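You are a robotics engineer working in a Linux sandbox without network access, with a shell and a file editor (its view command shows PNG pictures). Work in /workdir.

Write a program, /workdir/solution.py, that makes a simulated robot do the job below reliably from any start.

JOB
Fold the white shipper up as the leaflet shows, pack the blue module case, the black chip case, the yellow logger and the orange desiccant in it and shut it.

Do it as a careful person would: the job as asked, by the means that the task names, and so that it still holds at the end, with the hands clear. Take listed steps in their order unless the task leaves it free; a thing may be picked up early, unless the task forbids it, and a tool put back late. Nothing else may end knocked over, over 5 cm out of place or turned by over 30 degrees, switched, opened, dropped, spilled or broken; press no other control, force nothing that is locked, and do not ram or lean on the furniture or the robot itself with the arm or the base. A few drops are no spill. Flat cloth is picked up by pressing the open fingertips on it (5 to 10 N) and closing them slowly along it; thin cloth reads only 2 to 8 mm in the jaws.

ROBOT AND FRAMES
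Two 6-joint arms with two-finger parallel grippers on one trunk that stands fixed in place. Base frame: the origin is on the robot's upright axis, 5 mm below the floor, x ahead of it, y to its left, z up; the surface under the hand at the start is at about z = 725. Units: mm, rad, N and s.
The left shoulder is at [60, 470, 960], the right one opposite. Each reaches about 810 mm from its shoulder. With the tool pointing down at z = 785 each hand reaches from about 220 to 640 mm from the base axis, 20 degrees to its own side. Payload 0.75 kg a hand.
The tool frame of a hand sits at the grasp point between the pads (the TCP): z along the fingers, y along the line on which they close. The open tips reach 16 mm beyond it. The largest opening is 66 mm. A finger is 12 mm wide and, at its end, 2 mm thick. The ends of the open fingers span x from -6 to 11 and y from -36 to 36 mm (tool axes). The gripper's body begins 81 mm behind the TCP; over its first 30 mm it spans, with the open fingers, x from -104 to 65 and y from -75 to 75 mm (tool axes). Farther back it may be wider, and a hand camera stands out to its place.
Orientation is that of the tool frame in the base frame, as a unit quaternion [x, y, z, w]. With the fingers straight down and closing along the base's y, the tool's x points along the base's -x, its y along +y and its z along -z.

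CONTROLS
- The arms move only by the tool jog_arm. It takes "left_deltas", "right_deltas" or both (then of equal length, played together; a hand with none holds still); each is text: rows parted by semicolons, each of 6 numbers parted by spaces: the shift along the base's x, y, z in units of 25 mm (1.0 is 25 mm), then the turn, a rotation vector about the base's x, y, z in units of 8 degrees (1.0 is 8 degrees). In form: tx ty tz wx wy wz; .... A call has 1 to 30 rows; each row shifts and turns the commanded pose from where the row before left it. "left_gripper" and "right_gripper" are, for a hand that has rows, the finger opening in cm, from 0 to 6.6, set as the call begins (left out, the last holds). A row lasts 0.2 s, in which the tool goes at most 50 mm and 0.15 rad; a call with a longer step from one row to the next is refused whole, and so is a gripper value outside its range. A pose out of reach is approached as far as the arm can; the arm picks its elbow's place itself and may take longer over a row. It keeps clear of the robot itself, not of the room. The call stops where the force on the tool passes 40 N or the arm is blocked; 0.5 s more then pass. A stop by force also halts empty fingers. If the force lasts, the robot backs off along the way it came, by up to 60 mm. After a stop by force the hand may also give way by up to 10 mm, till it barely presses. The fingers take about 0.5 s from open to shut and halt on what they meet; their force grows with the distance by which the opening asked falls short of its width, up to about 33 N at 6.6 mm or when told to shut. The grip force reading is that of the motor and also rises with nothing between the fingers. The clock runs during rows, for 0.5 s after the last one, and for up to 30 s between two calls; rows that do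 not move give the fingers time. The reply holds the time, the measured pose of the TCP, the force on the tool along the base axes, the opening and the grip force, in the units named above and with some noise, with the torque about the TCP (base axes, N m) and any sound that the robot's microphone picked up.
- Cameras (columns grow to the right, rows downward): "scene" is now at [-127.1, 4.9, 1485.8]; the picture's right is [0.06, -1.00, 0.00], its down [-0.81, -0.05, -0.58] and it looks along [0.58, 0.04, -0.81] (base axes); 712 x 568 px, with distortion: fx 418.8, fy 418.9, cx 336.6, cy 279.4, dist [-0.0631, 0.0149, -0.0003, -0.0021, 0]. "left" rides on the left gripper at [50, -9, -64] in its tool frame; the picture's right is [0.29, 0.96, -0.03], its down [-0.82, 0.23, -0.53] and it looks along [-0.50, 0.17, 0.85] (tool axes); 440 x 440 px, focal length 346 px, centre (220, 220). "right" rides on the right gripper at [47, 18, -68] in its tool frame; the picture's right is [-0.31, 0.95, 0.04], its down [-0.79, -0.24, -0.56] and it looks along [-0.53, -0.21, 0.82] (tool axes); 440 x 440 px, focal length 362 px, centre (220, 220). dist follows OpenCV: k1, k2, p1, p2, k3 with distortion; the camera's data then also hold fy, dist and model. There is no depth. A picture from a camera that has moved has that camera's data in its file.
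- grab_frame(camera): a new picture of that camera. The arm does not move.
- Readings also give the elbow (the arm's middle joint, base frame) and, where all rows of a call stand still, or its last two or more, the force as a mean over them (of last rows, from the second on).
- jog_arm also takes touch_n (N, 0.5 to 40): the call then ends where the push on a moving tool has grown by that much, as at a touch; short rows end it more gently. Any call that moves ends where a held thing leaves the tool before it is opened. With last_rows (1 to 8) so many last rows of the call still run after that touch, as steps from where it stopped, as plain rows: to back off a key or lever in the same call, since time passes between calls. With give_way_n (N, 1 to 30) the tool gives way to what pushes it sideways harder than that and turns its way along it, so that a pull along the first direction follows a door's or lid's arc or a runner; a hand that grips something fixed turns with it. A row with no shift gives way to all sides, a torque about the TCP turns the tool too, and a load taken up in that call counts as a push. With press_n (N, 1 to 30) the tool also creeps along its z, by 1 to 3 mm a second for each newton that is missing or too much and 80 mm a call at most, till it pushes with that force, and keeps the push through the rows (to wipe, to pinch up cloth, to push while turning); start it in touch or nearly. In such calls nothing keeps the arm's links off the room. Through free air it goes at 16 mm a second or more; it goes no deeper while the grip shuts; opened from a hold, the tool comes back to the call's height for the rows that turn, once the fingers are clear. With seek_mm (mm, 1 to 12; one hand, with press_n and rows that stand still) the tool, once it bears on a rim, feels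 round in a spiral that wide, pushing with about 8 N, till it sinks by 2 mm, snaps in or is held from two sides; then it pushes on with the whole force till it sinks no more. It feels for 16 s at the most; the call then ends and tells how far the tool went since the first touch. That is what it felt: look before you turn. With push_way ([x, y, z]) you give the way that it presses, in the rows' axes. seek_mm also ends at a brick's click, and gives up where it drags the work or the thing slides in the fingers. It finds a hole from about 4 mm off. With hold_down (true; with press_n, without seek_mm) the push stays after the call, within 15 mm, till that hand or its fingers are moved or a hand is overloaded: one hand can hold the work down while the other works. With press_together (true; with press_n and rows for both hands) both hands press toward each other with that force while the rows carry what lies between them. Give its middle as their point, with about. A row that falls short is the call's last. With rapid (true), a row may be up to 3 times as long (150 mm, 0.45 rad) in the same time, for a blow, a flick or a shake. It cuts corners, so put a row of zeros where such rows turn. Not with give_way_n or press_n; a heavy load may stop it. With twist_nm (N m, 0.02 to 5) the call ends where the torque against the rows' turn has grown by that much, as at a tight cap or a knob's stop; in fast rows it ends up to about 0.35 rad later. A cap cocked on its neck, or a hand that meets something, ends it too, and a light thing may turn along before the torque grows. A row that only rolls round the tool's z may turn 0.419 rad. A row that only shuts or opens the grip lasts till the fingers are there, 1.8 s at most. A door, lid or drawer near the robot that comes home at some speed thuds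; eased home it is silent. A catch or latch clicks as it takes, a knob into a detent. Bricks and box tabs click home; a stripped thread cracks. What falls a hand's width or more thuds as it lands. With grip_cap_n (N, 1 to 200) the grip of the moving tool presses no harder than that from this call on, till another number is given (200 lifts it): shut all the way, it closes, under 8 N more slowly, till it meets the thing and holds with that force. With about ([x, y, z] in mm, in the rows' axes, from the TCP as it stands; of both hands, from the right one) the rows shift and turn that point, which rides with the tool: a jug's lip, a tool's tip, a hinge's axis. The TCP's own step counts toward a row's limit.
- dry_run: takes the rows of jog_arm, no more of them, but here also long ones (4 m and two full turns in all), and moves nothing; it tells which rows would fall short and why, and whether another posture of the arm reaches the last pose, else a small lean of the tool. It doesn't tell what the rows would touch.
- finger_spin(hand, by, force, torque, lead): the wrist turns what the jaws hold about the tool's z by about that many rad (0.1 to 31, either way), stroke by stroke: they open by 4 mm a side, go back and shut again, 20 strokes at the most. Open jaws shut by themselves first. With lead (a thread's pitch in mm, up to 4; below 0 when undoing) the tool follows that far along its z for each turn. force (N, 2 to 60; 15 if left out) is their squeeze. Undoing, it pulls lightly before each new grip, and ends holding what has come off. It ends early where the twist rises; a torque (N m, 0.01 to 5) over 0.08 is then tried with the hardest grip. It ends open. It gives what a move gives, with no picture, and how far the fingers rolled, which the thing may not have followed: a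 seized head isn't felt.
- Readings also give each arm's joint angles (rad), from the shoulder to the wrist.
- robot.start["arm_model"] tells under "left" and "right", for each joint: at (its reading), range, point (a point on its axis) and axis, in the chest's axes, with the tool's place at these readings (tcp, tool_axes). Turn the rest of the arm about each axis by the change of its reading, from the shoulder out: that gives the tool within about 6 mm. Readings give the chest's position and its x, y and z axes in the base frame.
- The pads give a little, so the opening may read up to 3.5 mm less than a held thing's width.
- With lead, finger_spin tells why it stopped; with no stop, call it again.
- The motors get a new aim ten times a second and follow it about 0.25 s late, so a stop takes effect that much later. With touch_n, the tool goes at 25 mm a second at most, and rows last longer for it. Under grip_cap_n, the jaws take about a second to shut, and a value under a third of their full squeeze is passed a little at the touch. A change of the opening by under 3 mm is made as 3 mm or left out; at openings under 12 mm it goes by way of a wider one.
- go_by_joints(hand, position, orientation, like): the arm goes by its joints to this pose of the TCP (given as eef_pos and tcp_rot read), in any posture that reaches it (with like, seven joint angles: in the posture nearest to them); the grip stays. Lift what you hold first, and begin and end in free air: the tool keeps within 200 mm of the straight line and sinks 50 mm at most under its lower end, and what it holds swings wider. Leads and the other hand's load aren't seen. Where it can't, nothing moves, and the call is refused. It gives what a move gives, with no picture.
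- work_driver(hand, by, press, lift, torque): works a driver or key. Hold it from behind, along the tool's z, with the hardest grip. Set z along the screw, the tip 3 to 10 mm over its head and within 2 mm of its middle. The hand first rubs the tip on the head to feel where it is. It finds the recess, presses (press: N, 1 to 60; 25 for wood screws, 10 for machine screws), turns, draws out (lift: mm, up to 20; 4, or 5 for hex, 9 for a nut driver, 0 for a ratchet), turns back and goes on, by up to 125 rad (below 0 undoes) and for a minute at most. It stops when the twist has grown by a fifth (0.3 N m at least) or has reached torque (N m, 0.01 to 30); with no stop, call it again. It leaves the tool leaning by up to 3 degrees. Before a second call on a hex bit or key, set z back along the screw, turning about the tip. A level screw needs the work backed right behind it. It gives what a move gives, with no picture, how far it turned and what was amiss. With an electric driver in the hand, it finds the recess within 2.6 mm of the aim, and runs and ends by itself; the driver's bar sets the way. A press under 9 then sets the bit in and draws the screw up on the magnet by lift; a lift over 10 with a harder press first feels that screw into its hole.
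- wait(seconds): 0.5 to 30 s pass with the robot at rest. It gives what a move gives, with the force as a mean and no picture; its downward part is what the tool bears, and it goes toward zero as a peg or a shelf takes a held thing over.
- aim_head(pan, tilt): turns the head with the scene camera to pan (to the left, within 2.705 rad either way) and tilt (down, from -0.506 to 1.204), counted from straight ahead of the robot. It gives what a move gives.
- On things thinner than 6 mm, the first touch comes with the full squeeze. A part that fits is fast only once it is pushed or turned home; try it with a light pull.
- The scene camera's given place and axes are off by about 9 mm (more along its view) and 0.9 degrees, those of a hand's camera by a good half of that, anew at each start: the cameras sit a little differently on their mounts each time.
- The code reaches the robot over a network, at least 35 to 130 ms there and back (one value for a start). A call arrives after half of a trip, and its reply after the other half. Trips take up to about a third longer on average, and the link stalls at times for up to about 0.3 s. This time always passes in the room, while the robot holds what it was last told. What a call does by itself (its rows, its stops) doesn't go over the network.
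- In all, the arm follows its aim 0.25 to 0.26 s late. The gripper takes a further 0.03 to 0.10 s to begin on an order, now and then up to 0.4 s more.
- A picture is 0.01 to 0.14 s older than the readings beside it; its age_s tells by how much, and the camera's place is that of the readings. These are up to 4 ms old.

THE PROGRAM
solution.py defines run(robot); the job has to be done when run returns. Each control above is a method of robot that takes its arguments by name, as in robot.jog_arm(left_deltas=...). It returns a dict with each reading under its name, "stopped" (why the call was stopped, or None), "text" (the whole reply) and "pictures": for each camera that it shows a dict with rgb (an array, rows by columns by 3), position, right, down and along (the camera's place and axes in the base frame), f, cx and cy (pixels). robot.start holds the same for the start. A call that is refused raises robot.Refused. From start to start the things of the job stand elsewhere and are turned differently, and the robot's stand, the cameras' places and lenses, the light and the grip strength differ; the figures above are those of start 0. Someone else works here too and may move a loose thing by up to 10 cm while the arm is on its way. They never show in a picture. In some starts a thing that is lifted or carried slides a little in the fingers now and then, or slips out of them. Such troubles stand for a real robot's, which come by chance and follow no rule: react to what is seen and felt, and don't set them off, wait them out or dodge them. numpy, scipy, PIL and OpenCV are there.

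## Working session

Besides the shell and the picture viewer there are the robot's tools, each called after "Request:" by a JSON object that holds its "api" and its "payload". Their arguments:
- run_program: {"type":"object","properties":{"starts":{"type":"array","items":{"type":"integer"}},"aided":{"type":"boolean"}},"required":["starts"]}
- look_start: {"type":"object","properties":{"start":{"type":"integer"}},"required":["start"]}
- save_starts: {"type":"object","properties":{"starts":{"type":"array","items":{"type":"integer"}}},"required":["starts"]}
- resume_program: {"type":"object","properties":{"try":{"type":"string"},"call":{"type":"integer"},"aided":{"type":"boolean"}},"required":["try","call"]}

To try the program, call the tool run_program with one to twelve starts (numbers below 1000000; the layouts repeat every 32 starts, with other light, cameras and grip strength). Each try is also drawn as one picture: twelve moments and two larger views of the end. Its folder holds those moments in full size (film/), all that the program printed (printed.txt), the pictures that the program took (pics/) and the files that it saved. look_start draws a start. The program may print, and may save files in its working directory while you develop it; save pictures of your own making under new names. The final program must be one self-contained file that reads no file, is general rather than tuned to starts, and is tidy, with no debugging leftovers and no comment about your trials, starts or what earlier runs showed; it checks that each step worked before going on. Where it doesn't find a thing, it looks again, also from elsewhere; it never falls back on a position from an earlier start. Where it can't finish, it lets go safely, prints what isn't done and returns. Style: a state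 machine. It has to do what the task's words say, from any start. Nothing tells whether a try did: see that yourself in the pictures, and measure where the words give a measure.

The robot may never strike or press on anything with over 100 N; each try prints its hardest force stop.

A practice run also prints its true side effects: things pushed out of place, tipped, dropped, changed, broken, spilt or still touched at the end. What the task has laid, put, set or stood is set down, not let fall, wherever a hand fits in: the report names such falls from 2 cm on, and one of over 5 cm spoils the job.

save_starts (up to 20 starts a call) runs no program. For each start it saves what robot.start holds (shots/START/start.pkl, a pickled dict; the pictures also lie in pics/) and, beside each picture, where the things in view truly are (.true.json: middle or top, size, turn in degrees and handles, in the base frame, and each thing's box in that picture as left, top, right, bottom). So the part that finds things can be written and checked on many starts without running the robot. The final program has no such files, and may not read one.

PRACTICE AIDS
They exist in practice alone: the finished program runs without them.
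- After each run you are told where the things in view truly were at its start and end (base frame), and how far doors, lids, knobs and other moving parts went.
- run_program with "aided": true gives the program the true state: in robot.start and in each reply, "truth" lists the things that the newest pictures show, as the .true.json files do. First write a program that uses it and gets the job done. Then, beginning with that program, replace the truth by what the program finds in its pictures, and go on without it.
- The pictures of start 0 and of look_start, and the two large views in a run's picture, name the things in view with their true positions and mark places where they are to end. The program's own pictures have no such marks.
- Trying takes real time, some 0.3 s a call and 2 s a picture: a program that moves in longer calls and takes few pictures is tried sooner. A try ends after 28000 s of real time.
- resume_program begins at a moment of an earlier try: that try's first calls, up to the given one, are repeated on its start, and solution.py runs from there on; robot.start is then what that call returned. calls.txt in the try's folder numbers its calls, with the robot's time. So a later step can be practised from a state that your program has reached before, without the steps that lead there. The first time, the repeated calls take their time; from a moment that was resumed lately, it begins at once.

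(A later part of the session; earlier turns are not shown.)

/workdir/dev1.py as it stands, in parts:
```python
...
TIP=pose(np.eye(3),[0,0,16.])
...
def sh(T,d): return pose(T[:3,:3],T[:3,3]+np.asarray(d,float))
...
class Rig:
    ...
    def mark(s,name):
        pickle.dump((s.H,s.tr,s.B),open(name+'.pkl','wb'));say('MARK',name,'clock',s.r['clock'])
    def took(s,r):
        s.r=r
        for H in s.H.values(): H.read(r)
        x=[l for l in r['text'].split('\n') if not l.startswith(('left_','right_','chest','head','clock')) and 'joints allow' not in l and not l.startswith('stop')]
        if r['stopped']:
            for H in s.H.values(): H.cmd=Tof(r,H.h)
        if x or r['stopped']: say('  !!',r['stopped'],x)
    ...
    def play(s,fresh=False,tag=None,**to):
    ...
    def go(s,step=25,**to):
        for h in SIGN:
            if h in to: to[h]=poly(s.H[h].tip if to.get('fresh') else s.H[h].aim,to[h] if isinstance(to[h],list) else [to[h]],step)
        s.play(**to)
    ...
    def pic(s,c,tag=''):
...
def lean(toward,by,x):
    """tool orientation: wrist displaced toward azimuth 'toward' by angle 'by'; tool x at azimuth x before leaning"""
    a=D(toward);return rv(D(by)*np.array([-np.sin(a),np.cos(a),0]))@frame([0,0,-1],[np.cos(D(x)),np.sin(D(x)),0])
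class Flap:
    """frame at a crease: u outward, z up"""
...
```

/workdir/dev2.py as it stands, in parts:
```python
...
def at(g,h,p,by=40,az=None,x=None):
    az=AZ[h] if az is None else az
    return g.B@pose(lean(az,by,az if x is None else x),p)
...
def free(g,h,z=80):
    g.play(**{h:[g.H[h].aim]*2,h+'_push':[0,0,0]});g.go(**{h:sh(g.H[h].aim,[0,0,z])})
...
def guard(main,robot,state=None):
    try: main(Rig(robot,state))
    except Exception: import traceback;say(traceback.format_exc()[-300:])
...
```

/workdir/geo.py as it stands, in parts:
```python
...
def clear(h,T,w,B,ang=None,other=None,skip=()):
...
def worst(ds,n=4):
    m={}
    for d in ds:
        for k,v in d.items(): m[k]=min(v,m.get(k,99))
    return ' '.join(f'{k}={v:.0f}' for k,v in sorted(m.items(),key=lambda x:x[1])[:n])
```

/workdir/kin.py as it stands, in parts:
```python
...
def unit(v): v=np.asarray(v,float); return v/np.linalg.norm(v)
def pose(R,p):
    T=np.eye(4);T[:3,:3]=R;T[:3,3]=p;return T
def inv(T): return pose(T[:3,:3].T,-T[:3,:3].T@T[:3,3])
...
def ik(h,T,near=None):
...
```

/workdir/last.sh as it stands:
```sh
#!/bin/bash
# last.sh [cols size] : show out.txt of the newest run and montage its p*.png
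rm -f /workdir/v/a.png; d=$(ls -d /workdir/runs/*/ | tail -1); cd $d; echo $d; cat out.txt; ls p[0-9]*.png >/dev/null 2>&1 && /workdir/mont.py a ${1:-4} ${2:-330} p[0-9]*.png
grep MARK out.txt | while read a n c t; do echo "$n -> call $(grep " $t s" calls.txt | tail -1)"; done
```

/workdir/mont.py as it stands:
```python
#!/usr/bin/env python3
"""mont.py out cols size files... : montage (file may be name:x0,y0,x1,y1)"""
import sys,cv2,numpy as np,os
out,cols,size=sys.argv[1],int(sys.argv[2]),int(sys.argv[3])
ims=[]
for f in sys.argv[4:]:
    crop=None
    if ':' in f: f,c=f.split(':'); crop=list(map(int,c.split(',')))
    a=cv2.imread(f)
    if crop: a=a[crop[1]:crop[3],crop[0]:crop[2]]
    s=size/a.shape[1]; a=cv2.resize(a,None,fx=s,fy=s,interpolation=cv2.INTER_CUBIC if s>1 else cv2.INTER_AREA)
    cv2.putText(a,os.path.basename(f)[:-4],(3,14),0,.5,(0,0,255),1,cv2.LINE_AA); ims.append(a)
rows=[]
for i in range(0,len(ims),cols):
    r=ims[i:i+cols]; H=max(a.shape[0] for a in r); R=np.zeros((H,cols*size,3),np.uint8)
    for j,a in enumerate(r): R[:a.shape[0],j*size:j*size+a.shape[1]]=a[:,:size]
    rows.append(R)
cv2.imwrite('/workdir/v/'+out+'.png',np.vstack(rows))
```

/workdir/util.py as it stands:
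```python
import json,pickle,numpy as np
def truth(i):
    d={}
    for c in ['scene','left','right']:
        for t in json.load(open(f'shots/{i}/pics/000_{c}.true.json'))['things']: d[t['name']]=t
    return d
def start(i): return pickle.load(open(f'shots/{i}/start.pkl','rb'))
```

```bash
cd /workdir && cat > solution.py <<'E'
import sys; sys.path.insert(0,'/workdir')
from dev2 import *
def main(g):
    h='right'
    f=Flap(g.B,[0,-86.6],-90,.01,180)
    W=34
    I=lambda u,z:f.at(u,z,0,W/2+1)
    g.go(right=[f.at(20,125,-10),I(42,125),I(42,72)],right_gripper=W/10)
    g.go(right=[I(30,70),I(10,76),I(-8,72),I(-18,65)],step=5,tag='a');g.pic(h)
    for z in (56,48,40,32,24):
        g.go(right=I(-19,z),step=3,right_push=[0,0,-12],tag='d');g.pic(h)
    g.mark('f2')
    for w,z in ((20,26),(0,22)):
        g.go(right=f.at(-w/2+1.5,z,0) if w>0 else f.at(-3.5,z,0),right_gripper=w/10,step=8,tag='w');g.pic(h)
    for p in (5,10,15,20,25):
        w=(10+28*np.sin(D(p-5)))/np.cos(D(p))
        g.go(right=f.at(-8.5,22-(28/np.cos(D(p))-28+10*np.tan(D(p))),p,w/2),right_push=[0,0,-5],tag='r');g.pic(h)
    g.pic('scene');g.mark('f3')
def run(robot): guard(main,robot,'029_start7/f1')
E
```

```text
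(no output)
```

Request:
{"api": "resume_program", "payload": {"try": "029_start7", "call": 116, "aided": true}}

```text
start 7: the program ran to its end; ended at 308 s after 28 calls; force stops 0; side effects: shipper is still touched; shipper front is still touched; shipper inner is still touched; picture: runs/032_start7/film.png
truly, at the start (base frame, mm): white shipper middle [443.0, -56.0, 717.0], turned 11.0 degrees; blue module case middle [545.0, -388.0, 723.0], turned -109.0 degrees; white shipper inside top [443.0, -55.0, 718.0], turned 11.0 degrees; black chip case middle [335.0, 446.0, 724.0], turned 71.0 degrees; yellow logger middle [459.0, -474.0, 724.0], turned 98.0 degrees; orange desiccant middle [458.0, 402.0, 724.0], turned -28.0 degrees; white shipper left front ear middle [340.0, -190.0, 717.0], turned to -0.0 degrees (shut 90.0, open 0.0); white shipper front wall middle [463.0, -166.0, 717.0], turned to -0.0 degrees (shut 90.0, open 0.0); white shipper wall top middle [469.0, -193.0, 717.0], turned to -0.0 degrees (shut 90.0, open 0.0); white shipper inner wall middle [474.0, -220.0, 717.0], turned to -0.0 degrees (shut 90.0, open 0.0); white shipper left side middle [319.0, -80.0, 717.0], turned to 0.0 degrees (shut 90.0, open 0.0); white shipper lid middle [403.0, 157.0, 717.0], turned to 0.0 degrees (shut 90.0, open 0.0); white shipper lid flap middle [384.0, 257.0, 717.0], turned to 0.0 degrees (shut 90.0, open 0.0); white shipper left lid wing middle [288.0, 139.0, 717.0], turned to 0.0 degrees (shut 90.0, open 0.0); white shipper back wall middle [422.0, 53.0, 717.0], turned to -0.0 degrees (shut 90.0, open 0.0); white shipper right lid wing middle [516.0, 182.0, 717.0], turned to 0.0 degrees (shut 90.0, open 0.0)
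truly, at the end (base frame, mm): white shipper middle [416.0, -60.0, 718.0], turned 0.0 degrees; white shipper inside top [416.0, -59.0, 720.0], turned 0.0 degrees; black chip case middle [335.0, 446.0, 724.0], turned 71.0 degrees; yellow logger middle [459.0, -474.0, 724.0], turned 98.0 degrees; orange desiccant middle [458.0, 402.0, 724.0], turned -28.0 degrees; white shipper inner wall middle [416.0, -140.0, 747.0], turned to 117.7 degrees (shut 90.0, open 0.0); white shipper front wall middle [416.0, -146.0, 744.0], turned to 90.6 degrees (shut 90.0, open 0.0); white shipper wall top middle [416.0, -142.0, 770.0], turned to 61.9 degrees (shut 90.0, open 0.0); white shipper back wall middle [416.0, 51.0, 717.0], turned to 0.9 degrees (shut 90.0, open 0.0); white shipper left back ear middle [340.0, 31.0, 742.0], turned to 74.4 degrees (shut 90.0, open 0.0); white shipper left side middle [313.0, -60.0, 743.0], turned to 88.0 degrees (shut 90.0, open 0.0); white shipper right side middle [518.0, -60.0, 743.0], turned to 88.0 degrees (shut 90.0, open 0.0); white shipper lid middle [416.0, 157.0, 717.0], turned to -0.0 degrees (shut 90.0, open 0.0); white shipper left lid wing middle [300.0, 160.0, 717.0], turned to 0.1 degrees (shut 90.0, open 0.0); white shipper right lid wing middle [532.0, 160.0, 717.0], turned to 0.3 degrees (shut 90.0, open 0.0); white shipper lid flap middle [416.0, 259.0, 717.0], turned to 0.0 degrees (shut 90.0, open 0.0)
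truly, parts that move: white shipper left front ear turns from 90 (shut) to 0 (open) degrees: -0 at the start, -0 to 93.5 on the way, 90 at the end; white shipper front wall turns from 90 (shut) to 0 (open) degrees: -0 at the start, -0 to 90.9 on the way, 90.6 at the end; white shipper wall top turns from 90 (shut) to 0 (open) degrees: -0 at the start, -0 to 61.9 on the way, 61.9 at the end; white shipper inner wall turns from 90 (shut) to 0 (open) degrees: -0 at the start, -0 to 122.7 on the way, 117.7 at the end; white shipper left side turns from 90 (shut) to 0 (open) degrees: 0 at the start, 0 to 88 on the way, 88 at the end; white shipper lid turns from 90 (shut) to 0 (open) degrees: 0 at the start, 0 to 0 on the way, -0 at the end; white shipper lid flap turns from 90 (shut) to 0 (open) degrees: 0 at the start, 0 to 0 on the way, 0 at the end; white shipper left lid wing turns from 90 (shut) to 0 (open) degrees: 0 at the start, 0 to 0.1 on the way, 0.1 at the end
```

```bash
cd /workdir && ./last.sh 5 260
```

```text
/workdir/runs/032_start7/
a r aim [ -0.  -86.6  65. ] err [0.5 2.1 0.5] F [-7. -6.  4.] w 33.9
   pic 1 r  [414.0, -60.0, 717.0] -1.0 0 fw=88.1 iw=40.1 lbe=74.4 lfe=89.7 ls=82.2 rfe=91.1 rs=78.9 wt=30.0
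d r aim [  0.  -85.6  56. ] err [ 1.2  4.3 -3.7] F [-1. -2. 12.] w 34.3
   pic 2 r  [414.0, -60.0, 717.0] -1.0 0 fw=88.5 iw=66.6 lbe=74.4 lfe=91.5 ls=82.2 rfe=91.6 rs=81.9 wt=39.2
d r aim [  0.  -85.6  48. ] err [ 1.9  4.9 -0.3] F [ 2.  1. 17.] w 34.0
   pic 3 r  [414.0, -60.0, 717.0] -1.0 0 fw=90.9 iw=80.7 lbe=74.4 lfe=93.5 ls=82.9 rfe=93.5 rs=82.8 wt=35.8
d r aim [  0.  -85.6  40. ] err [2.3 5.4 2.9] F [ 2.  2. 19.] w 34.0
   pic 4 r  [414.0, -60.0, 717.0] -1.0 0 fw=90.7 iw=90.6 lbe=74.4 lfe=92.8 ls=83.7 rfe=92.8 rs=83.7 wt=36.3
d r aim [  0.  -85.6  32. ] err [-2.8  9.  -2.6] F [ 1.  3. 12.] w 34.4
   pic 5 r  [414.0, -60.0, 717.0] -1.0 0 fw=88.6 iw=103.3 lbe=74.4 lfe=89.4 ls=84.8 rfe=89.4 rs=84.8 wt=38.6
d r aim [  0.  -85.6  24. ] err [-3.8  8.1 -3.8] F [ 1.  4. 10.] w 34.6
   pic 6 r  [414.0, -60.0, 717.0] -1.0 0 fw=89.0 iw=108.6 lbe=74.4 lfe=89.5 ls=85.8 rfe=89.5 rs=85.8 wt=43.3
MARK f2 clock 297.8
w r aim [  0.  -78.1  26. ] err [ -5.2  -1.1 -10.4] F [-5. -5.  8.] w 21.6
   pic 7 r  [414.0, -61.0, 717.0] -1.0 0 fw=89.4 iw=113.8 lbe=74.4 lfe=89.5 ls=86.7 rfe=89.5 rs=86.7 wt=47.0
w r aim [ -0.  -83.1  22. ] err [-5.  -0.9 -8.5] F [-2. -1. 16.] w 8.1
   pic 8 r  [414.0, -61.0, 717.0] -1.0 0 fw=90.6 iw=122.3 lbe=74.4 lfe=90.0 ls=87.6 rfe=90.0 rs=87.6 wt=56.9
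r r aim [ -0.  -83.1  21.5] err [-5.3 -1.  -7.7] F [-8. -9.  2.] w 8.7
   pic 9 r  [414.0, -61.0, 717.0] -1.0 0 fw=90.5 iw=120.1 lbe=74.4 lfe=90.0 ls=87.8 rfe=90.0 rs=87.8 wt=59.4
r r aim [  0.  -84.3  20.9] err [-4.8 -0.9 -6.5] F [-10. -13.   6.] w 10.4
   pic 10 r  [414.0, -61.0, 717.0] -1.0 0 fw=90.5 iw=119.3 lbe=74.4 lfe=90.0 ls=87.9 rfe=90.0 rs=87.8 wt=60.2
r r aim [  0.  -85.5  20.3] err [-4.3 -1.1 -6.7] F [ -8. -11.   6.] w 13.9
   pic 11 r  [415.0, -61.0, 718.0] 0.0 0 fw=90.5 iw=118.4 lbe=74.4 lfe=90.0 ls=88.0 rfe=90.0 rs=87.9 wt=61.1
r r aim [  0.  -86.7  19.7] err [-3.3 -1.6 -5.9] F [ -9. -13.   6.] w 17.4
   pic 12 r  [415.0, -60.0, 718.0] 0.0 1 bw=0.7 fw=90.5 iw=118.2 lbe=74.4 lfe=90.0 ls=88.0 rfe=90.0 rs=88.0 wt=61.4
r r aim [  0.  -87.9  19. ] err [-2.5 -1.2 -5. ] F [-11. -14.   8.] w 20.9
   pic 13 r  [416.0, -60.0, 718.0] 0.0 1 bw=0.9 fw=90.6 iw=117.7 lbe=74.4 lfe=90.0 ls=88.0 rfe=90.0 rs=88.0 wt=61.9
   pic 14 s  [416.0, -60.0, 718.0] 0.0 1 bw=0.9 fw=90.6 iw=117.7 lbe=74.4 ls=88.0 rs=88.0 wt=61.9
MARK f3 clock 307.2
f2 -> call 128 297.8 s jog_arm
f3 -> call 142 307.2 s jog_arm
```

```bash
cd /workdir && cat > o2.py <<'E'
from geo import *
from dev1 import Flap,radial
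B=pose(np.eye(3),[414,-60,716])
A=dict(fw=90,wt=60,iw=120,ls=88,rs=88,lfe=90,rfe=90,lbe=75,rbe=75)
for xf,lam in ((30,-10),(45,-12)):
  f=Flap(B,[xf,-86.6],-90,lam,180);F=f.at(-3.5,22,0)
  for xk in (-40,-55):
   for az,by in ((120,25),(120,35),(135,25),(135,35),(150,30),(150,40),(170,35),(170,45)):
    for x in (az-90,az+90):
     K=B@pose(lean(az,by,x),[xk,-81,52])
     print('F',xf,'K',xk,az,by,x,worst([clear('left',K,0,B,A,other=('right',F,8),skip=['fw','wt','iw','lfe'])],3))
E
python3 o2.py | awk '{split($8,a,"="); if (a[2]>4) print}'
```

```text
F 30 K -40 120 35 30 cam|cam=9 f+|cam=9 rail|cam=15
F 30 K -40 135 35 45 f+|cam=13 cam|cam=16 rail|cam=17
F 30 K -40 135 35 225 f-|cam=7 rail|cam=9 f+|cam=21
F 30 K -40 150 40 60 lim=17 f-:ls=19 far=19
F 30 K -40 150 40 240 f-|cam=16 lim=17 rail|cam=17
F 30 K -55 120 25 30 cam|cam=5 far=6 lim=11
F 30 K -55 120 25 210 far=6 rail|cam=9 f-|cam=10
F 30 K -55 120 35 30 cam|cam=14 f-:ls=18 plat=21
F 30 K -55 120 35 210 rail|cam=13 f-|cam=14 f+:ls=20
F 30 K -55 135 35 45 f-:ls=17 plat=19 cam|cam=25
F 30 K -55 135 35 225 rail|cam=16 f-|cam=18 f+:ls=19
F 30 K -55 150 40 60 f-:ls=15 plat=21 lim=21
F 30 K -55 150 40 240 f+:ls=15 lim=21 far=24
F 45 K -40 120 35 30 cam|cam=17 rail:ls=23 f+|cam=24
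F 45 K -40 120 35 210 rail|cam=13 f-|cam=17 rail:ls=23
F 45 K -40 135 35 45 f-:ls=22 rail:ls=23 far=24
F 45 K -40 135 35 225 f-|cam=20 rail|cam=21 rail:ls=23
F 45 K -40 150 40 60 lim=17 f-:ls=19 far=19
F 45 K -40 150 40 240 lim=17 far=19 f+:ls=21
F 45 K -55 120 25 30 far=6 lim=11 cam|cam=12
F 45 K -55 120 25 210 far=6 lim=11 rail|cam=18
F 45 K -55 120 35 30 f-:ls=18 plat=21 cam|cam=22
F 45 K -55 120 35 210 f+:ls=20 rail:ls=23 rail|cam=24
F 45 K -55 135 35 45 f-:ls=17 plat=19 f+:ls=26
F 45 K -55 135 35 225 f+:ls=19 rail:ls=22 rail|cam=27
F 45 K -55 150 40 60 f-:ls=15 plat=21 lim=21
F 45 K -55 150 40 240 f+:ls=15 lim=21 far=24
```

```bash
cd /workdir && cat > solution.py <<'E'
import sys; sys.path.insert(0,'/workdir')
from dev2 import *
def main(g):
    h='right'
    f=Flap(g.B,[35,-86.6],-90,-10,180)
    W=38
    I=lambda u,z:f.at(u,z,0,W/2+1)
    g.go(right=[f.at(20,125,-10),I(42,125),I(42,72)],right_gripper=W/10)
    g.go(right=[I(30,70),I(10,76),I(-8,74),I(-22,66)],step=5,tag='a');g.pic(h)
    g.go(right=[I(-25,52),I(-24,40),I(-20,30)],step=3,right_push=[0,0,-8],tag='d');g.pic(h)
    g.go(right=f.at(-8.5,28,0),right_gripper=2,step=8,tag='w',right_push=[0,0,-3]);g.pic(h)
    g.go(right=f.at(-3.5,26,0),right_gripper=0,step=8,tag='w');g.pic(h)
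    free(g,'left')
    K=lambda z:at(g,'left',[-42,-80,z],40,150,60)
    g.go(left=[at(g,'left',[-42,-10,85],40,150,60),K(75),K(60)],tag='k');g.pic('scene');g.mark('f2')
    g.go(left=K(55),step=2,tag='k')
    for P in (10,18,26,34):
        g.play(left=[K(53)]*3,left_push=[0,0,-P],tag='p');g.pic('scene')
    g.play(left=[K(53)]*2+[K(65),K(75)],left_push=[0,0,0]);g.pic('scene')
    g.play(right=[g.R.aim]*2,right_gripper=4,right_push=[0,0,0]);g.pic(h)
    g.go(right=sh(g.R.aim,[0,0,60]));g.pic(h)
    g.pic('scene');g.mark('f3')
def run(robot): guard(main,robot,'029_start7/f1')
E
```

```text
(no output)
```

Request:
{"api": "resume_program", "payload": {"try": "029_start7", "call": 116, "aided": true}}

```text
start 7: the program ran to its end; ended at 317 s after 29 calls; force stops 1, the hardest at 75 N; side effects: none; picture: runs/033_start7/film.png
truly, at the start (base frame, mm): white shipper middle [443.0, -56.0, 717.0], turned 11.0 degrees; blue module case middle [545.0, -388.0, 723.0], turned -109.0 degrees; white shipper inside top [443.0, -55.0, 718.0], turned 11.0 degrees; black chip case middle [335.0, 446.0, 724.0], turned 71.0 degrees; yellow logger middle [459.0, -474.0, 724.0], turned 98.0 degrees; orange desiccant middle [458.0, 402.0, 724.0], turned -28.0 degrees; white shipper left front ear middle [340.0, -190.0, 717.0], turned to -0.0 degrees (shut 90.0, open 0.0); white shipper front wall middle [463.0, -166.0, 717.0], turned to -0.0 degrees (shut 90.0, open 0.0); white shipper wall top middle [469.0, -193.0, 717.0], turned to -0.0 degrees (shut 90.0, open 0.0); white shipper inner wall middle [474.0, -220.0, 717.0], turned to -0.0 degrees (shut 90.0, open 0.0); white shipper left side middle [319.0, -80.0, 717.0], turned to 0.0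 degrees (shut 90.0, open 0.0); white shipper lid middle [403.0, 157.0, 717.0], turned to 0.0 degrees (shut 90.0, open 0.0); white shipper lid flap middle [384.0, 257.0, 717.0], turned to 0.0 degrees (shut 90.0, open 0.0); white shipper left lid wing middle [288.0, 139.0, 717.0], turned to 0.0 degrees (shut 90.0, open 0.0); white shipper back wall middle [422.0, 53.0, 717.0], turned to -0.0 degrees (shut 90.0, open 0.0); white shipper right lid wing middle [516.0, 182.0, 717.0], turned to 0.0 degrees (shut 90.0, open 0.0)
truly, at the end (base frame, mm): white shipper middle [416.0, -56.0, 717.0], turned 0.0 degrees; blue module case middle [545.0, -388.0, 723.0], turned -109.0 degrees; yellow logger middle [459.0, -474.0, 724.0], turned 98.0 degrees; white shipper inner wall middle [415.0, -150.0, 772.0], turned to 74.0 degrees (shut 90.0, open 0.0); white shipper wall top middle [415.0, -172.0, 759.0], turned to 31.1 degrees (shut 90.0, open 0.0); white shipper front wall middle [415.0, -157.0, 736.0], turned to 52.8 degrees (shut 90.0, open 0.0); white shipper left side middle [313.0, -55.0, 741.0], turned to 87.8 degrees (shut 90.0, open 0.0); white shipper right side middle [521.0, -56.0, 741.0], turned to 81.3 degrees (shut 90.0, open 0.0); white shipper right back ear middle [495.0, 34.0, 745.0], turned to 76.0 degrees (shut 90.0, open 0.0); white shipper back wall middle [416.0, 56.0, 717.0], turned to 0.0 degrees (shut 90.0, open 0.0); white shipper lid middle [417.0, 162.0, 717.0], turned to -0.0 degrees (shut 90.0, open 0.0); white shipper left lid wing middle [301.0, 165.0, 717.0], turned to 0.3 degrees (shut 90.0, open 0.0); white shipper right lid wing middle [533.0, 164.0, 717.0], turned to 0.3 degrees (shut 90.0, open 0.0); shipper leaflet middle [739.0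, 46.0, 848.0], turned -89.0 degrees; white shipper lid flap middle [417.0, 263.0, 717.0], turned to 0.0 degrees (shut 90.0, open 0.0)
truly, parts that move: white shipper left front ear turns from 90 (shut) to 0 (open) degrees: -0 at the start, -0 to 92.9 on the way, 89.9 at the end; white shipper front wall turns from 90 (shut) to 0 (open) degrees: -0 at the start, -0 to 90.8 on the way, 52.8 at the end; white shipper wall top turns from 90 (shut) to 0 (open) degrees: -0 at the start, -0 to 58.4 on the way, 31.1 at the end; white shipper inner wall turns from 90 (shut) to 0 (open) degrees: -0 at the start, -0 to 124.8 on the way, 74 at the end; white shipper left side turns from 90 (shut) to 0 (open) degrees: 0 at the start, 0 to 87.9 on the way, 87.8 at the end; white shipper lid turns from 90 (shut) to 0 (open) degrees: 0 at the start, -1 to 0 on the way, -0 at the end; white shipper lid flap turns from 90 (shut) to 0 (open) degrees: 0 at the start, 0 to 0 on the way, 0 at the end; white shipper left lid wing turns from 90 (shut) to 0 (open) degrees: 0 at the start, 0 to 0.3 on the way, 0.3 at the end
```

```bash
cd /workdir && ./last.sh 5 260
```

```text
/workdir/runs/033_start7/
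a r aim [ 35.  -84.6  66. ] err [-0.1 -0.1  0.1] F [-9. -7.  4.] w 37.8
   pic 1 r  [414.0, -60.0, 717.0] -1.0 0 fw=90.7 iw=37.6 lbe=74.4 lfe=92.9 ls=82.2 rfe=94.3 rs=78.9 wt=27.9
d r aim [ 35.  -86.6  30. ] err [ 3.7  7.5 12.1] F [-5. -4. 24.] w 37.9
   pic 2 r  [414.0, -60.0, 717.0] -1.0 0 fw=90.8 iw=92.1 lbe=74.4 lfe=92.7 ls=83.3 rfe=92.6 rs=82.9 wt=31.4
w r aim [ 35.  -78.1  28. ] err [3.4 2.8 9.5] F [-6. -8. 18.] w 23.2
   pic 3 r  [414.0, -60.0, 717.0] -1.0 0 fw=90.6 iw=105.8 lbe=74.4 lfe=91.6 ls=84.4 rfe=91.6 rs=84.4 wt=30.7
w r aim [ 35.  -83.1  26. ] err [ 3.2  4.9 10.8] F [3. 3. 9.] w 18.8
   pic 4 r  [414.0, -60.0, 717.0] -1.0 0 fw=89.8 iw=112.1 lbe=74.4 lfe=90.3 ls=85.2 rfe=90.3 rs=85.2 wt=33.5
k l aim [-42. -80.  60.] err [-2.7 -1.8 -0.3] F [-4. 12.  3.] w 0.0
   pic 5 s  [416.0, -59.0, 717.0] -1.0 0 fw=90.4 iw=124.3 ls=87.2 rbe=76.1 rs=87.2 wt=38.9
MARK f2 clock 303.7
k l aim [-42. -80.  55.] err [-2.6 -3.3  2.6] F [-2.  7.  5.] w 0.0
p l aim [-42. -80.  53.] err [-2.4 -3.9  4.5] F [-4. 11. 18.] w 0.0
   pic 6 s  [416.0, -60.0, 718.0] -1.0 1 bw=-1.1 fw=90.5 iw=124.7 ls=87.5 rbe=76.1 rs=87.5 wt=45.7
p l aim [-42. -80.  53.] err [-2.7 -3.4  3.5] F [-2.  7. 26.] w 0.0
   pic 7 s  [416.0, -60.0, 718.0] -1.0 1 bw=-0.9 fw=90.6 iw=123.3 ls=87.6 rbe=76.1 rs=87.6 wt=51.7
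p l aim [-42. -80.  53.] err [-1.6 -2.9  3.3] F [-1. -5. 33.] w 0.0
   pic 8 s  [416.0, -60.0, 718.0] -1.0 1 bw=-1.4 fw=90.6 iw=121.7 ls=87.8 rbe=76.1 rs=87.8 wt=56.7
  !! stopped in row 4 (left hand): the force on the tool passed its limit at 75 N (the readings are from after the stop); the commanded pose is now the measured one []
p l aim [-42. -80.  53.] err [ -6.4  10.2 -27.1] F [ 1. -0.  1.] w 0.0
   pic 9 s  [416.0, -60.0, 717.0] -1.0 0 bw=0.6 fw=90.6 iw=120.8 ls=87.9 l=-1.0 rbe=76.1 rs=87.9 wt=58.4
   pic 10 s  [414.0, -58.0, 717.0] -1.0 0 fw=90.6 iw=120.8 ls=87.9 l=-0.7 rbe=76.1 rs=87.9 wt=58.3
   pic 11 r  [415.0, -59.0, 717.0] -1.0 0 fw=84.5 iw=94.4 ls=87.8 rbe=76.1 rs=87.5 wt=38.3
   pic 12 r  [416.0, -56.0, 717.0] 0.0 0 iw=74.0 ls=87.8 rbe=76.0 rs=81.3 wt=31.1
   pic 13 s  [416.0, -56.0, 717.0] 0.0 0 fw=52.8 iw=74.0 ls=87.8 rbe=76.0 rs=81.3 wt=31.1
MARK f3 clock 316.6
f2 -> call 128 303.7 s jog_arm
f3 -> call 143 316.6 s jog_arm
```

```bash
cd /workdir && grep -h "iw=" runs/02[6-9]*/out.txt | sed 's/\[.*\]//; s/lbe=[0-9.]* //; s/rbe=[0-9.]* //'; ls runs/033_start7/pics | head -40; cat runs/029_start7/solution.py
```

```text
   pic 1 r   -1.0 0 iw=29.0 lfe=91.4 ls=79.2 rfe=89.2 rs=74.1 wt=15.4
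   pic 2 r   -1.0 0 iw=8.9 lfe=91.4 ls=79.2 rfe=89.2 rs=74.1 wt=2.2
   pic 3 s   -1.0 0 iw=8.9 lfe=91.4 ls=79.2 rfe=89.2 rs=74.1 wt=2.2
   pic 4 r   -1.0 0 fw=91.7 iw=19.8 lfe=97.6 ls=79.1 rfe=95.0 rs=74.2 wt=11.0
   pic 5 s   -1.0 0 fw=91.7 iw=19.8 lfe=97.6 ls=79.1 rs=74.2 wt=11.0
   pic 6 r   -1.0 0 fw=97.7 iw=28.8 lfe=134.7 ls=76.6 rfe=133.0 rs=77.4 wt=48.5
   pic 7 s   -1.0 0 fw=55.7 iw=14.1 lfe=91.6 ls=76.4 rfe=89.4 rs=77.0 wt=25.4
   pic 11 r   -1.0 0 iw=29.6 lfe=80.6 ls=82.4 rfe=76.0 rs=76.4 wt=13.9
   pic 12 r   -1.0 0 iw=9.5 lfe=80.6 ls=82.4 rfe=76.0 rs=76.4 wt=1.8
   pic 13 s   -1.0 0 iw=9.5 lfe=80.6 ls=82.4 rfe=76.0 rs=76.4 wt=1.8
   pic 14 r   -1.0 0 fw=90.8 iw=21.4 lfe=92.2 ls=81.6 rfe=92.4 rs=75.3 wt=11.4
   pic 15 r   -1.0 0 fw=92.3 iw=53.3 lfe=109.0 ls=82.7 rfe=107.2 rs=82.5 wt=40.2
   pic 16 s   -1.0 0 fw=52.5 iw=29.4 lfe=81.9 ls=82.8 rfe=80.8 rs=81.3 wt=19.7
151_right.json
151_right.png
153_right.json
153_right.png
155_right.json
155_right.png
157_right.json
157_right.png
162_scene.json
162_scene.png
165_scene.json
165_scene.png
167_scene.json
167_scene.png
169_scene.json
169_scene.png
171_scene.json
171_scene.png
173_scene.json
173_scene.png
175_right.json
175_right.png
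177_right.json
177_right.png
178_scene.json
178_scene.png
import sys; sys.path.insert(0,'/workdir')
from dev2 import *
def main(g):
    h='right'
    away(g,'right');hold(g,'left',0,25)
    for sx,n in ((1,'right side'),(-1,'left side')): push(g,'right',Flap(g.B,[sx*101.5,-20],90-90*sx,37,-90),ang(g,n),149);locate(g)
    g.mark('sides')
    for sx in (-1,1): ear(g,'right',sx,-1,135)
    away(g,'right');free(g,'left');away(g,'left');locate(g);g.mark('fears')
    hold(g,'right',0,-50,30,14)
    for sx in (-1,1): ear(g,'left',sx,1,135)
    away(g,'left');free(g,'right');locate(g);g.mark('ears')
    pinch(g,h,Flap(g.B,[0,-137],-90,0.01,180),L=53,cap=13);locate(g)
    away(g,h);hold(g,'left',0,35);g.mark('fp')
    f=Flap(g.B,[0,-86.6],-90,.01,180)
    o=lambda fw,b,r=36:f.at(*roll_pt(fw,b,r),-25,-15)
    g.go(right=[f.at(112,60,-25,-15),f.at(112,20,-25,-15)],right_gripper=3);g.go(right=f.at(110,5,-25,-15),step=5)
    g.play(right=line(g.R.aim,f.at(94,5,-25,-15),4)+[o(a,12+a*.25) for a in range(0,91,5)],tag='up');g.pic(h)
    g.play(right=[o(90,b) for b in range(35,101,5)],tag='over');g.robot.wait(seconds=8);g.pic(h)
    g.play(right=[o(90-t*45,100-t*50) for t in np.linspace(0,1,8)]);g.go(right=sh(g.R.aim,[0,0,40]));g.pic('scene');g.mark('f1')
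def run(robot): guard(main,robot,'021_start7/pinch')
```

```bash
cd /workdir && ./mont.py a 3 440 runs/032_start7/p06r_.png runs/032_start7/p07r_.png runs/032_start7/p13r_.png runs/033_start7/p05s_.png runs/033_start7/p08s_.png runs/033_start7/p12r_.png
```

```text
(no output)
```

View /workdir/v/a.png

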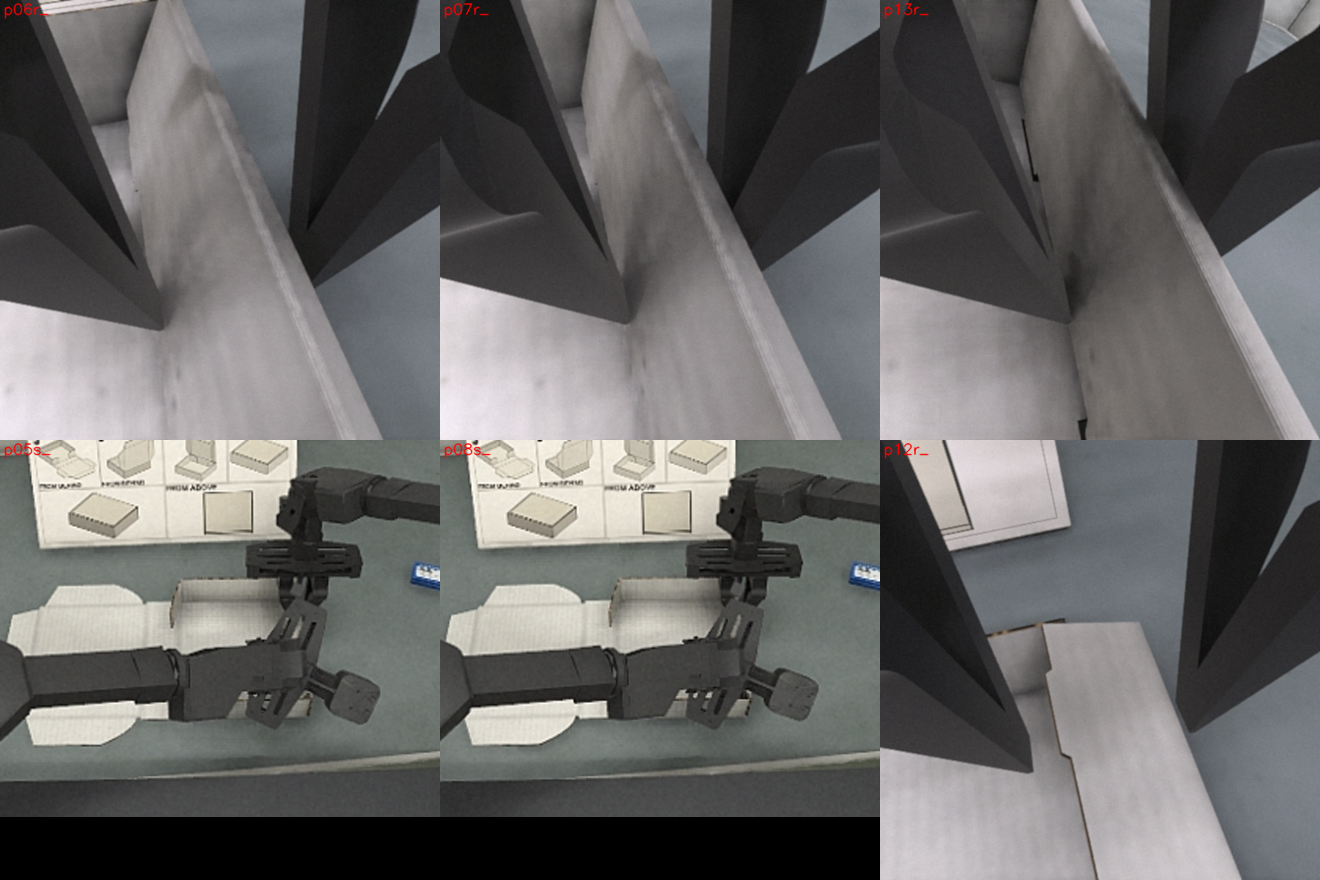

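```bash
cd /workdir && ./mont.py a 4 330 runs/032_start7/p08r_.png:120,90,200,230 runs/032_start7/p08r_.png:160,300,240,440 runs/032_start7/p13r_.png:120,90,200,230 runs/032_start7/p13r_.png:160,300,240,440; python3 - <<'E'
from util import *
from kin import *
import collections
acc=collections.defaultdict(list)
for i in range(32):
    t=truth(i)
    if 'white shipper' not in t: continue
    P={k.replace('white shipper ',''):v for k,v in t.items() if 'pivot' in v}
    if 'lid flap' not in P or 'inner wall' not in P: continue
    d=unit(np.array(P['lid flap']['centre'])-P['inner wall']['centre']);c=np.array(t['white shipper']['centre']);x=np.cross(d,[0,0,1])
    for k,v in P.items():
        acc[k].append([(np.array(v[a])-c)@e for a in('pivot','centre') for e in (x,d)]+([ (np.array(v['handles'][0])-c)@e for e in (x,d)] if 'handles' in v else [0,0]))
for k,v in acc.items(): print(k,len(v),np.mean(v,0).round(2),np.std(v,0).round(1))
E
```

```text
left front ear 14 [-126.59  -83.41 -125.96 -112.64 -116.12 -135.3 ] [0.3 0.4 0.4 0.3 0.4 0.4]
left side 8 [-1.0164e+02  5.0000e-02 -1.2592e+02 -1.3000e-01  0.0000e+00  0.0000e+00] [0.4 0.4 0.3 0.3 0.  0. ]
right lid wing 11 [ 97.03 217.19 116.06 220.44 130.   231.68] [0.3 0.4 0.3 0.5 0.4 0.5]
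right back ear 5 [126.71  83.23 125.85 110.83 121.72 131.9 ] [0.2 0.5 0.3 0.4 0.2 0.5]
front wall 15 [ 6.0000e-02 -8.6710e+01  1.0000e-02 -1.1154e+02  0.0000e+00  0.0000e+00] [0.4 0.4 0.4 0.4 0.  0. ]
wall top 15 [ 5.0000e-02 -1.3576e+02  8.0000e-02 -1.3918e+02  0.0000e+00  0.0000e+00] [0.5 0.4 0.4 0.4 0.  0. ]
inner wall 15 [ 1.0000e-01 -1.4248e+02 -5.0000e-02 -1.6658e+02  3.0000e-02 -1.8273e+02] [0.5 0.4 0.3 0.4 0.5 0.4]
lid 15 [ 3.0000e-02  1.3559e+02 -8.0000e-02  2.1713e+02  0.0000e+00  0.0000e+00] [0.3 0.4 0.4 0.4 0.  0. ]
left back ear 7 [-126.65   83.1  -125.85  110.83 -115.99  131.58] [0.4 0.5 0.3 0.4 0.5 0.4]
lid flap 15 [ 8.0000e-02  2.9846e+02 -5.0000e-02  3.1869e+02  6.0000e-02  3.3157e+02] [0.3 0.4 0.3 0.4 0.3 0.4]
back wall 13 [-3.0000e-02  8.6560e+01  2.0000e-02  1.1109e+02  0.0000e+00  0.0000e+00] [0.4 0.4 0.2 0.4 0.  0. ]
right front ear 5 [ 126.45  -83.15  125.72 -112.41  121.3  -135.29] [0.4 0.3 0.4 0.5 0.3 0.3]
left lid wing 9 [ -96.93  217.13 -116.13  220.27 -129.98  231.48] [0.3 0.4 0.4 0.4 0.4 0.5]
right side 3 [101.53   0.29 125.69   0.19   0.     0.  ] [0.3 0.6 0.3 0.1 0.  0. ]
```

View /workdir/v/a.png

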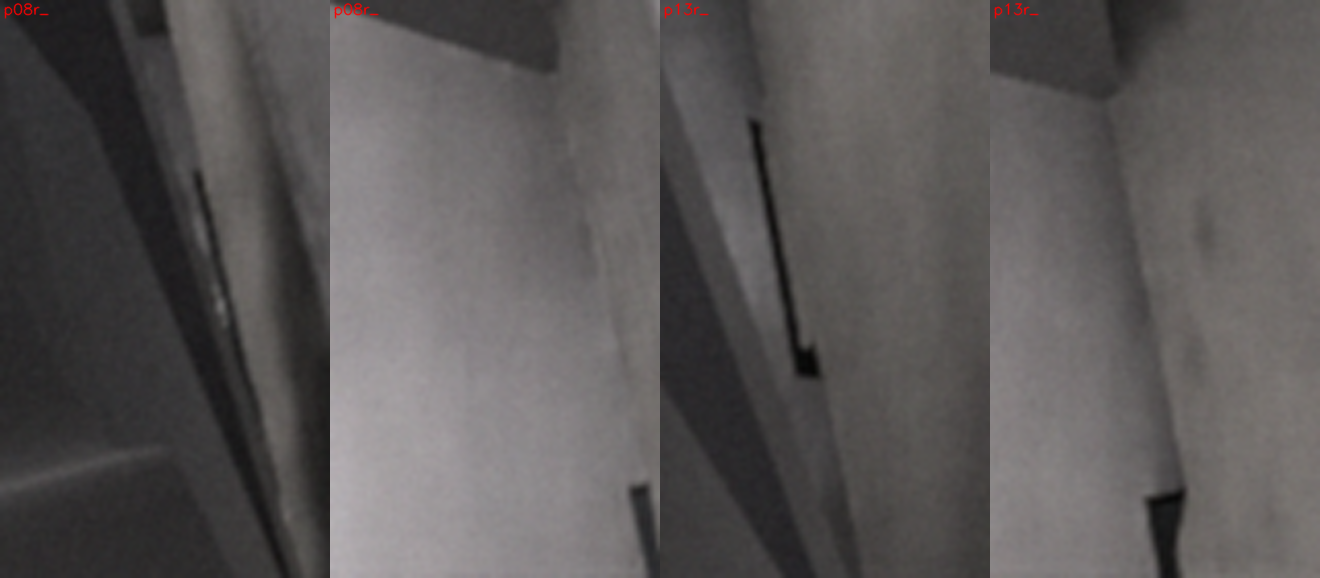

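```bash
cd /workdir && cat > o2.py <<'E'
from geo import *
from dev1 import Flap,radial
B=pose(np.eye(3),[414,-60,716])
A=dict(fw=90,wt=60,iw=120,ls=88,rs=88,lfe=90,rfe=90,lbe=75,rbe=75)
for xf,lam in ((0,.01),(20,.01),(30,-10)):
  f=Flap(B,[xf,-86.6],-90,lam,180)
  for xk in (-40,-55):
   for az,by in ((90,60),(80,60),(100,60),(90,55)):
    for x in (az-90,az+90):
     K=B@pose(lean(az,by,x),[xk,-93,54])
     print('F',xf,'K',xk,az,by,x,worst([clear('left',K,0,B,A,other=('right',f.at(-8,20,p,4+p/3),8+p/1.5),skip=['fw','wt','iw','lfe']) for p in (0,15)],3),ik('left',K@inv(TIP)).round(1))
E
python3 o2.py | awk '{split($8,a,"="); if (a[2]>0) print}'
```

```text
F 30 K -55 100 60 190 d405|rail=1 rail:ls=7 rail|cam=10 [ 1.   1.   1.3  2.   0.4 -0.6]
```

```bash
cd /workdir && sed -i 's/((0,.01),(20,.01),(30,-10))/((35,-10),(50,-15))/; s/for xk in (-40,-55)/for xk in (-45,)/' o2.py && python3 o2.py
```

```text
F 35 K -45 90 60 0 cam|cam=-6 f+|cam=6 cam|motor=8 [1.  1.1 1.1 1.6 0.5 2.8]
F 35 K -45 90 60 180 d405|rail=-14 rail|cam=-4 f-|cam=-2 [ 1.   1.1  1.1  1.6  0.5 -0.4]
F 35 K -45 80 60 -10 cam|cam=-14 cam|motor=-3 cam|f+=-2 [0.9 1.1 1.  1.4 0.7 2.9]
F 35 K -45 80 60 170 d405|rail=-17 rail|cam=-10 f-|cam=-8 [ 0.9  1.1  1.   1.4  0.7 -0.2]
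F 35 K -45 100 60 10 rail:ls=-3 cam|cam=2 f+|cam=14 [1.  1.  1.2 1.9 0.4 2.6]
F 35 K -45 100 60 190 d405|rail=-0 f-|cam=6 rail|cam=7 [ 1.   1.   1.2  1.9  0.4 -0.6]
F 35 K -45 90 55 0 lim=-28 cam|cam=-10 f+|cam=6 [1.  1.1 1.1 1.3 0.5 3. ]
F 35 K -45 90 55 180 d405|rail=-13 rail|cam=-3 f-|cam=-2 [ 1.   1.1  1.1  1.3  0.5 -0.1]
F 50 K -45 90 60 0 cam|cam=-6 rail:ls=18 rail:base=24 [1.  1.1 1.1 1.6 0.5 2.8]
F 50 K -45 90 60 180 d405|rail=-1 d405|cam=14 cam:ls=14 [ 1.   1.1  1.1  1.6  0.5 -0.4]
F 50 K -45 80 60 -10 cam|cam=-14 lim=-1 cam|f+=13 [0.9 1.1 1.  1.4 0.7 2.9]
F 50 K -45 80 60 170 d405|rail=-15 d405|motor=2 motor|cam=4 [ 0.9  1.1  1.   1.4  0.7 -0.2]
F 50 K -45 100 60 10 rail:ls=-3 cam|cam=4 f-:ls=14 [1.  1.  1.2 1.9 0.4 2.6]
F 50 K -45 100 60 190 cam:ls=14 rail:ls=14 d405|rail=16 [ 1.   1.   1.2  1.9  0.4 -0.6]
F 50 K -45 90 55 0 lim=-28 cam|cam=-8 rail:ls=18 [1.  1.1 1.1 1.3 0.5 3. ]
F 50 K -45 90 55 180 d405|rail=-0 d405|cam=10 d405|motor=13 [ 1.   1.1  1.1  1.3  0.5 -0.1]
```

```bash
cd /workdir && cat > solution.py <<'E'
import sys; sys.path.insert(0,'/workdir')
from dev2 import *
def main(g):
    h='right'
    f=Flap(g.B,[48,-86.6],-90,-14,180)
    W=44
    I=lambda u,z:f.at(u,z,0,W/2+1)
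    g.go(right=[f.at(20,125,-10),I(42,125),I(42,72)],right_gripper=W/10)
    g.go(right=[I(30,70),I(10,76),I(-8,74),I(-25,66)],step=5,tag='a')
    g.go(right=[I(-29,52),I(-28,40),I(-22,28)],step=3,right_push=[0,0,-12],tag='d');g.pic(h)
    g.go(right=f.at(-11,24,0),right_gripper=2.5,step=8,tag='w',right_push=[0,0,-10]);g.pic(h)
    g.go(right=f.at(-6,22,0),right_gripper=1.2,step=8,tag='w',right_push=[0,0,-6]);g.pic(h)
    free(g,'left')
    K=lambda z:at(g,'left',[-46,-95,z],60,100,190)
    g.go(left=[at(g,'left',[-50,-10,110],60,100,190),K(80),K(66)],tag='k');g.pic(h);g.mark('f2')
    g.go(left=K(58),step=2,tag='k')
    for P in (12,24):
        g.play(left=[K(55)]*3,left_push=[0,0,-P],tag='p');g.pic(h)
    g.go(right=f.at(-3.5,22,0),right_gripper=0,step=8,tag='w');g.pic(h)
    for p in (6,12,18):
        w=(10+28*np.sin(D(p-5)))/np.cos(D(p))
        g.go(right=f.at(-8.5,22-(28/np.cos(D(p))-28+10*np.tan(D(p))),p,w/2),right_push=[0,0,-15],tag='r');g.pic(h)
    g.took(g.robot.wait(seconds=8));g.pic(h);g.mark('f3')
def run(robot): guard(main,robot,'029_start7/f1')
E
```

```text
(no output)
```

Request:
{"api": "resume_program", "payload": {"try": "029_start7", "call": 116, "aided": true}}

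```text
start 7: the program ran to its end; ended at 314 s after 23 calls; force stops 0; side effects: shipper front is still touched; shipper inner is still touched; shipper roll is still touched; picture: runs/034_start7/film.png
truly, at the start (base frame, mm): white shipper middle [443.0, -56.0, 717.0], turned 11.0 degrees; blue module case middle [545.0, -388.0, 723.0], turned -109.0 degrees; white shipper inside top [443.0, -55.0, 718.0], turned 11.0 degrees; black chip case middle [335.0, 446.0, 724.0], turned 71.0 degrees; yellow logger middle [459.0, -474.0, 724.0], turned 98.0 degrees; orange desiccant middle [458.0, 402.0, 724.0], turned -28.0 degrees; white shipper left front ear middle [340.0, -190.0, 717.0], turned to -0.0 degrees (shut 90.0, open 0.0); white shipper front wall middle [463.0, -166.0, 717.0], turned to -0.0 degrees (shut 90.0, open 0.0); white shipper wall top middle [469.0, -193.0, 717.0], turned to -0.0 degrees (shut 90.0, open 0.0); white shipper inner wall middle [474.0, -220.0, 717.0], turned to -0.0 degrees (shut 90.0, open 0.0); white shipper left side middle [319.0, -80.0, 717.0], turned to 0.0 degrees (shut 90.0, open 0.0); white shipper lid middle [403.0, 157.0, 717.0], turned to 0.0 degrees (shut 90.0, open 0.0); white shipper lid flap middle [384.0, 257.0, 717.0], turned to 0.0 degrees (shut 90.0, open 0.0); white shipper left lid wing middle [288.0, 139.0, 717.0], turned to 0.0 degrees (shut 90.0, open 0.0); white shipper back wall middle [422.0, 53.0, 717.0], turned to -0.0 degrees (shut 90.0, open 0.0); white shipper right lid wing middle [516.0, 182.0, 717.0], turned to 0.0 degrees (shut 90.0, open 0.0)
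truly, at the end (base frame, mm): white shipper middle [416.0, -59.0, 717.0], turned -1.0 degrees; blue module case middle [545.0, -388.0, 723.0], turned -109.0 degrees; black chip case middle [335.0, 446.0, 724.0], turned 71.0 degrees; yellow logger middle [459.0, -474.0, 724.0], turned 98.0 degrees; white shipper wall top middle [416.0, -142.0, 767.0], turned to 66.9 degrees (shut 90.0, open 0.0); white shipper inner wall middle [416.0, -139.0, 744.0], turned to 113.1 degrees (shut 90.0, open 0.0); white shipper front wall middle [416.0, -145.0, 741.0], turned to 90.3 degrees (shut 90.0, open 0.0); white shipper left side middle [314.0, -58.0, 742.0], turned to 88.2 degrees (shut 90.0, open 0.0); white shipper right side middle [519.0, -60.0, 742.0], turned to 88.2 degrees (shut 90.0, open 0.0); white shipper left back ear middle [341.0, 32.0, 742.0], turned to 74.4 degrees (shut 90.0, open 0.0); white shipper right back ear middle [493.0, 30.0, 742.0], turned to 76.1 degrees (shut 90.0, open 0.0); white shipper back wall middle [417.0, 52.0, 717.0], turned to -0.2 degrees (shut 90.0, open 0.0); white shipper lid middle [418.0, 158.0, 717.0], turned to 0.1 degrees (shut 90.0, open 0.0); white shipper left lid wing middle [302.0, 162.0, 717.0], turned to 0.1 degrees (shut 90.0, open 0.0); white shipper right lid wing middle [534.0, 160.0, 717.0], turned to 0.3 degrees (shut 90.0, open 0.0); shipper leaflet middle [739.0, 46.0, 848.0], turned -89.0 degrees
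truly, parts that move: white shipper left front ear turns from 90 (shut) to 0 (open) degrees: -0 at the start, -0 to 94.3 on the way, 89.8 at the end; white shipper front wall turns from 90 (shut) to 0 (open) degrees: -0 at the start, -0 to 90.9 on the way, 90.3 at the end; white shipper wall top turns from 90 (shut) to 0 (open) degrees: -0 at the start, -0 to 66.9 on the way, 66.9 at the end; white shipper inner wall turns from 90 (shut) to 0 (open) degrees: -0 at the start, -0 to 123.6 on the way, 113.1 at the end; white shipper left side turns from 90 (shut) to 0 (open) degrees: 0 at the start, 0 to 88.2 on the way, 88.2 at the end; white shipper lid turns from 90 (shut) to 0 (open) degrees: 0 at the start, -0.4 to 0.1 on the way, 0.1 at the end; white shipper lid flap turns from 90 (shut) to 0 (open) degrees: 0 at the start, 0 to 0 on the way, 0 at the end; white shipper left lid wing turns from 90 (shut) to 0 (open) degrees: 0 at the start, 0 to 0.1 on the way, 0.1 at the end
```

```bash
cd /workdir && ./last.sh 5 260
```

```text
/workdir/runs/034_start7/
a r aim [ 48.  -84.6  66. ] err [ 0.1 -1.4 -0.6] F [-11.  -9.   3.] w 43.7
d r aim [ 48.  -87.6  28. ] err [ 5.3  8.6 16.5] F [-2. -1. 31.] w 43.5
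   pic 1 r  [414.0, -60.0, 717.0] -1.0 0 fw=90.9 iw=91.2 lbe=74.4 lfe=94.1 ls=83.3 rfe=92.6 rs=82.0 wt=26.5
w r aim [ 48.  -75.6  24. ] err [ 5.1  1.8 14.8] F [-12. -12.  28.] w 26.5
   pic 2 r  [414.0, -60.0, 717.0] -1.0 0 fw=90.7 iw=101.5 lbe=74.4 lfe=92.0 ls=83.9 rfe=91.9 rs=83.5 wt=29.4
w r aim [ 48.  -80.6  22. ] err [ 4.7  4.  15. ] F [ 1.  0. 16.] w 21.6
   pic 3 r  [414.0, -60.0, 717.0] -1.0 0 fw=90.6 iw=108.5 lbe=74.4 lfe=91.4 ls=84.6 rfe=91.4 rs=84.5 wt=30.8
k l aim [-46. -95.  66.] err [-4.6 -1.1 -0.8] F [-3.  6.  4.] w 0.0
   pic 4 r  [416.0, -58.0, 717.0] -1.0 0 fw=90.5 iw=123.3 lbe=74.4 lfe=90.0 ls=87.1 rfe=90.0 rs=87.0 wt=36.3
MARK f2 clock 304.9
k l aim [-46. -95.  58.] err [-3.2 -1.5  0.8] F [-4.  7.  5.] w 0.0
p l aim [-46. -95.  55.] err [-1.9 -2.4  4.2] F [-3.  7. 19.] w 0.0
   pic 5 r  [416.0, -58.0, 718.0] -1.0 1 bw=-0.9 fw=90.3 iw=123.3 lbe=74.4 lfe=89.8 ls=87.1 rfe=89.8 rs=87.1 wt=36.6
p l aim [-46. -95.  55.] err [-2.1 -2.2  3.7] F [-1.  4. 30.] w 0.0
   pic 6 r  [416.0, -59.0, 717.0] -1.0 0 bw=-0.6 fw=90.2 iw=122.2 lbe=74.4 lfe=89.7 ls=87.2 rfe=89.7 rs=87.2 wt=39.5
w r aim [ 48.  -83.1  22. ] err [ 6.8  1.8 12.8] F [ 3.  1. 11.] w 9.2
   pic 7 r  [416.0, -59.0, 718.0] -1.0 1 bw=-1.4 fw=90.5 iw=123.5 lbe=74.4 lfe=89.9 ls=87.5 rfe=89.9 rs=87.5 wt=49.9
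r r aim [ 48.  -83.3  21.3] err [ 7.1  0.6 12.6] F [-10. -10.  30.] w 8.7
   pic 8 r  [416.0, -59.0, 718.0] -1.0 1 bw=-0.7 fw=90.5 iw=120.5 lbe=74.4 lfe=90.0 ls=87.8 rfe=90.0 rs=87.8 wt=58.8
r r aim [ 48.  -84.8  20.7] err [ 7.7  1.5 13. ] F [-10. -10.  30.] w 9.9
   pic 9 r  [416.0, -59.0, 717.0] -1.0 0 fw=90.3 iw=113.1 lbe=74.4 lfe=89.8 ls=88.2 rfe=89.8 rs=88.2 wt=66.8
e or (q-s.off<LO).any() or (q-s.off>HI).any(): raise ValueError(f'unreachable {s.h} {T[:3,3]} {q}')
                                                              ^^^^^^^^^^^^^^^^^^^^^^^^^^^^^^^^^^^^^^^^^^^^^^^^^^^^
ValueError: unreachable right [ 460.5 -147.1  735.5] [ 0.7  1.2  0.5 -0.1  1.7  0.8]

f2 -> call 127 304.9 s jog_arm
```

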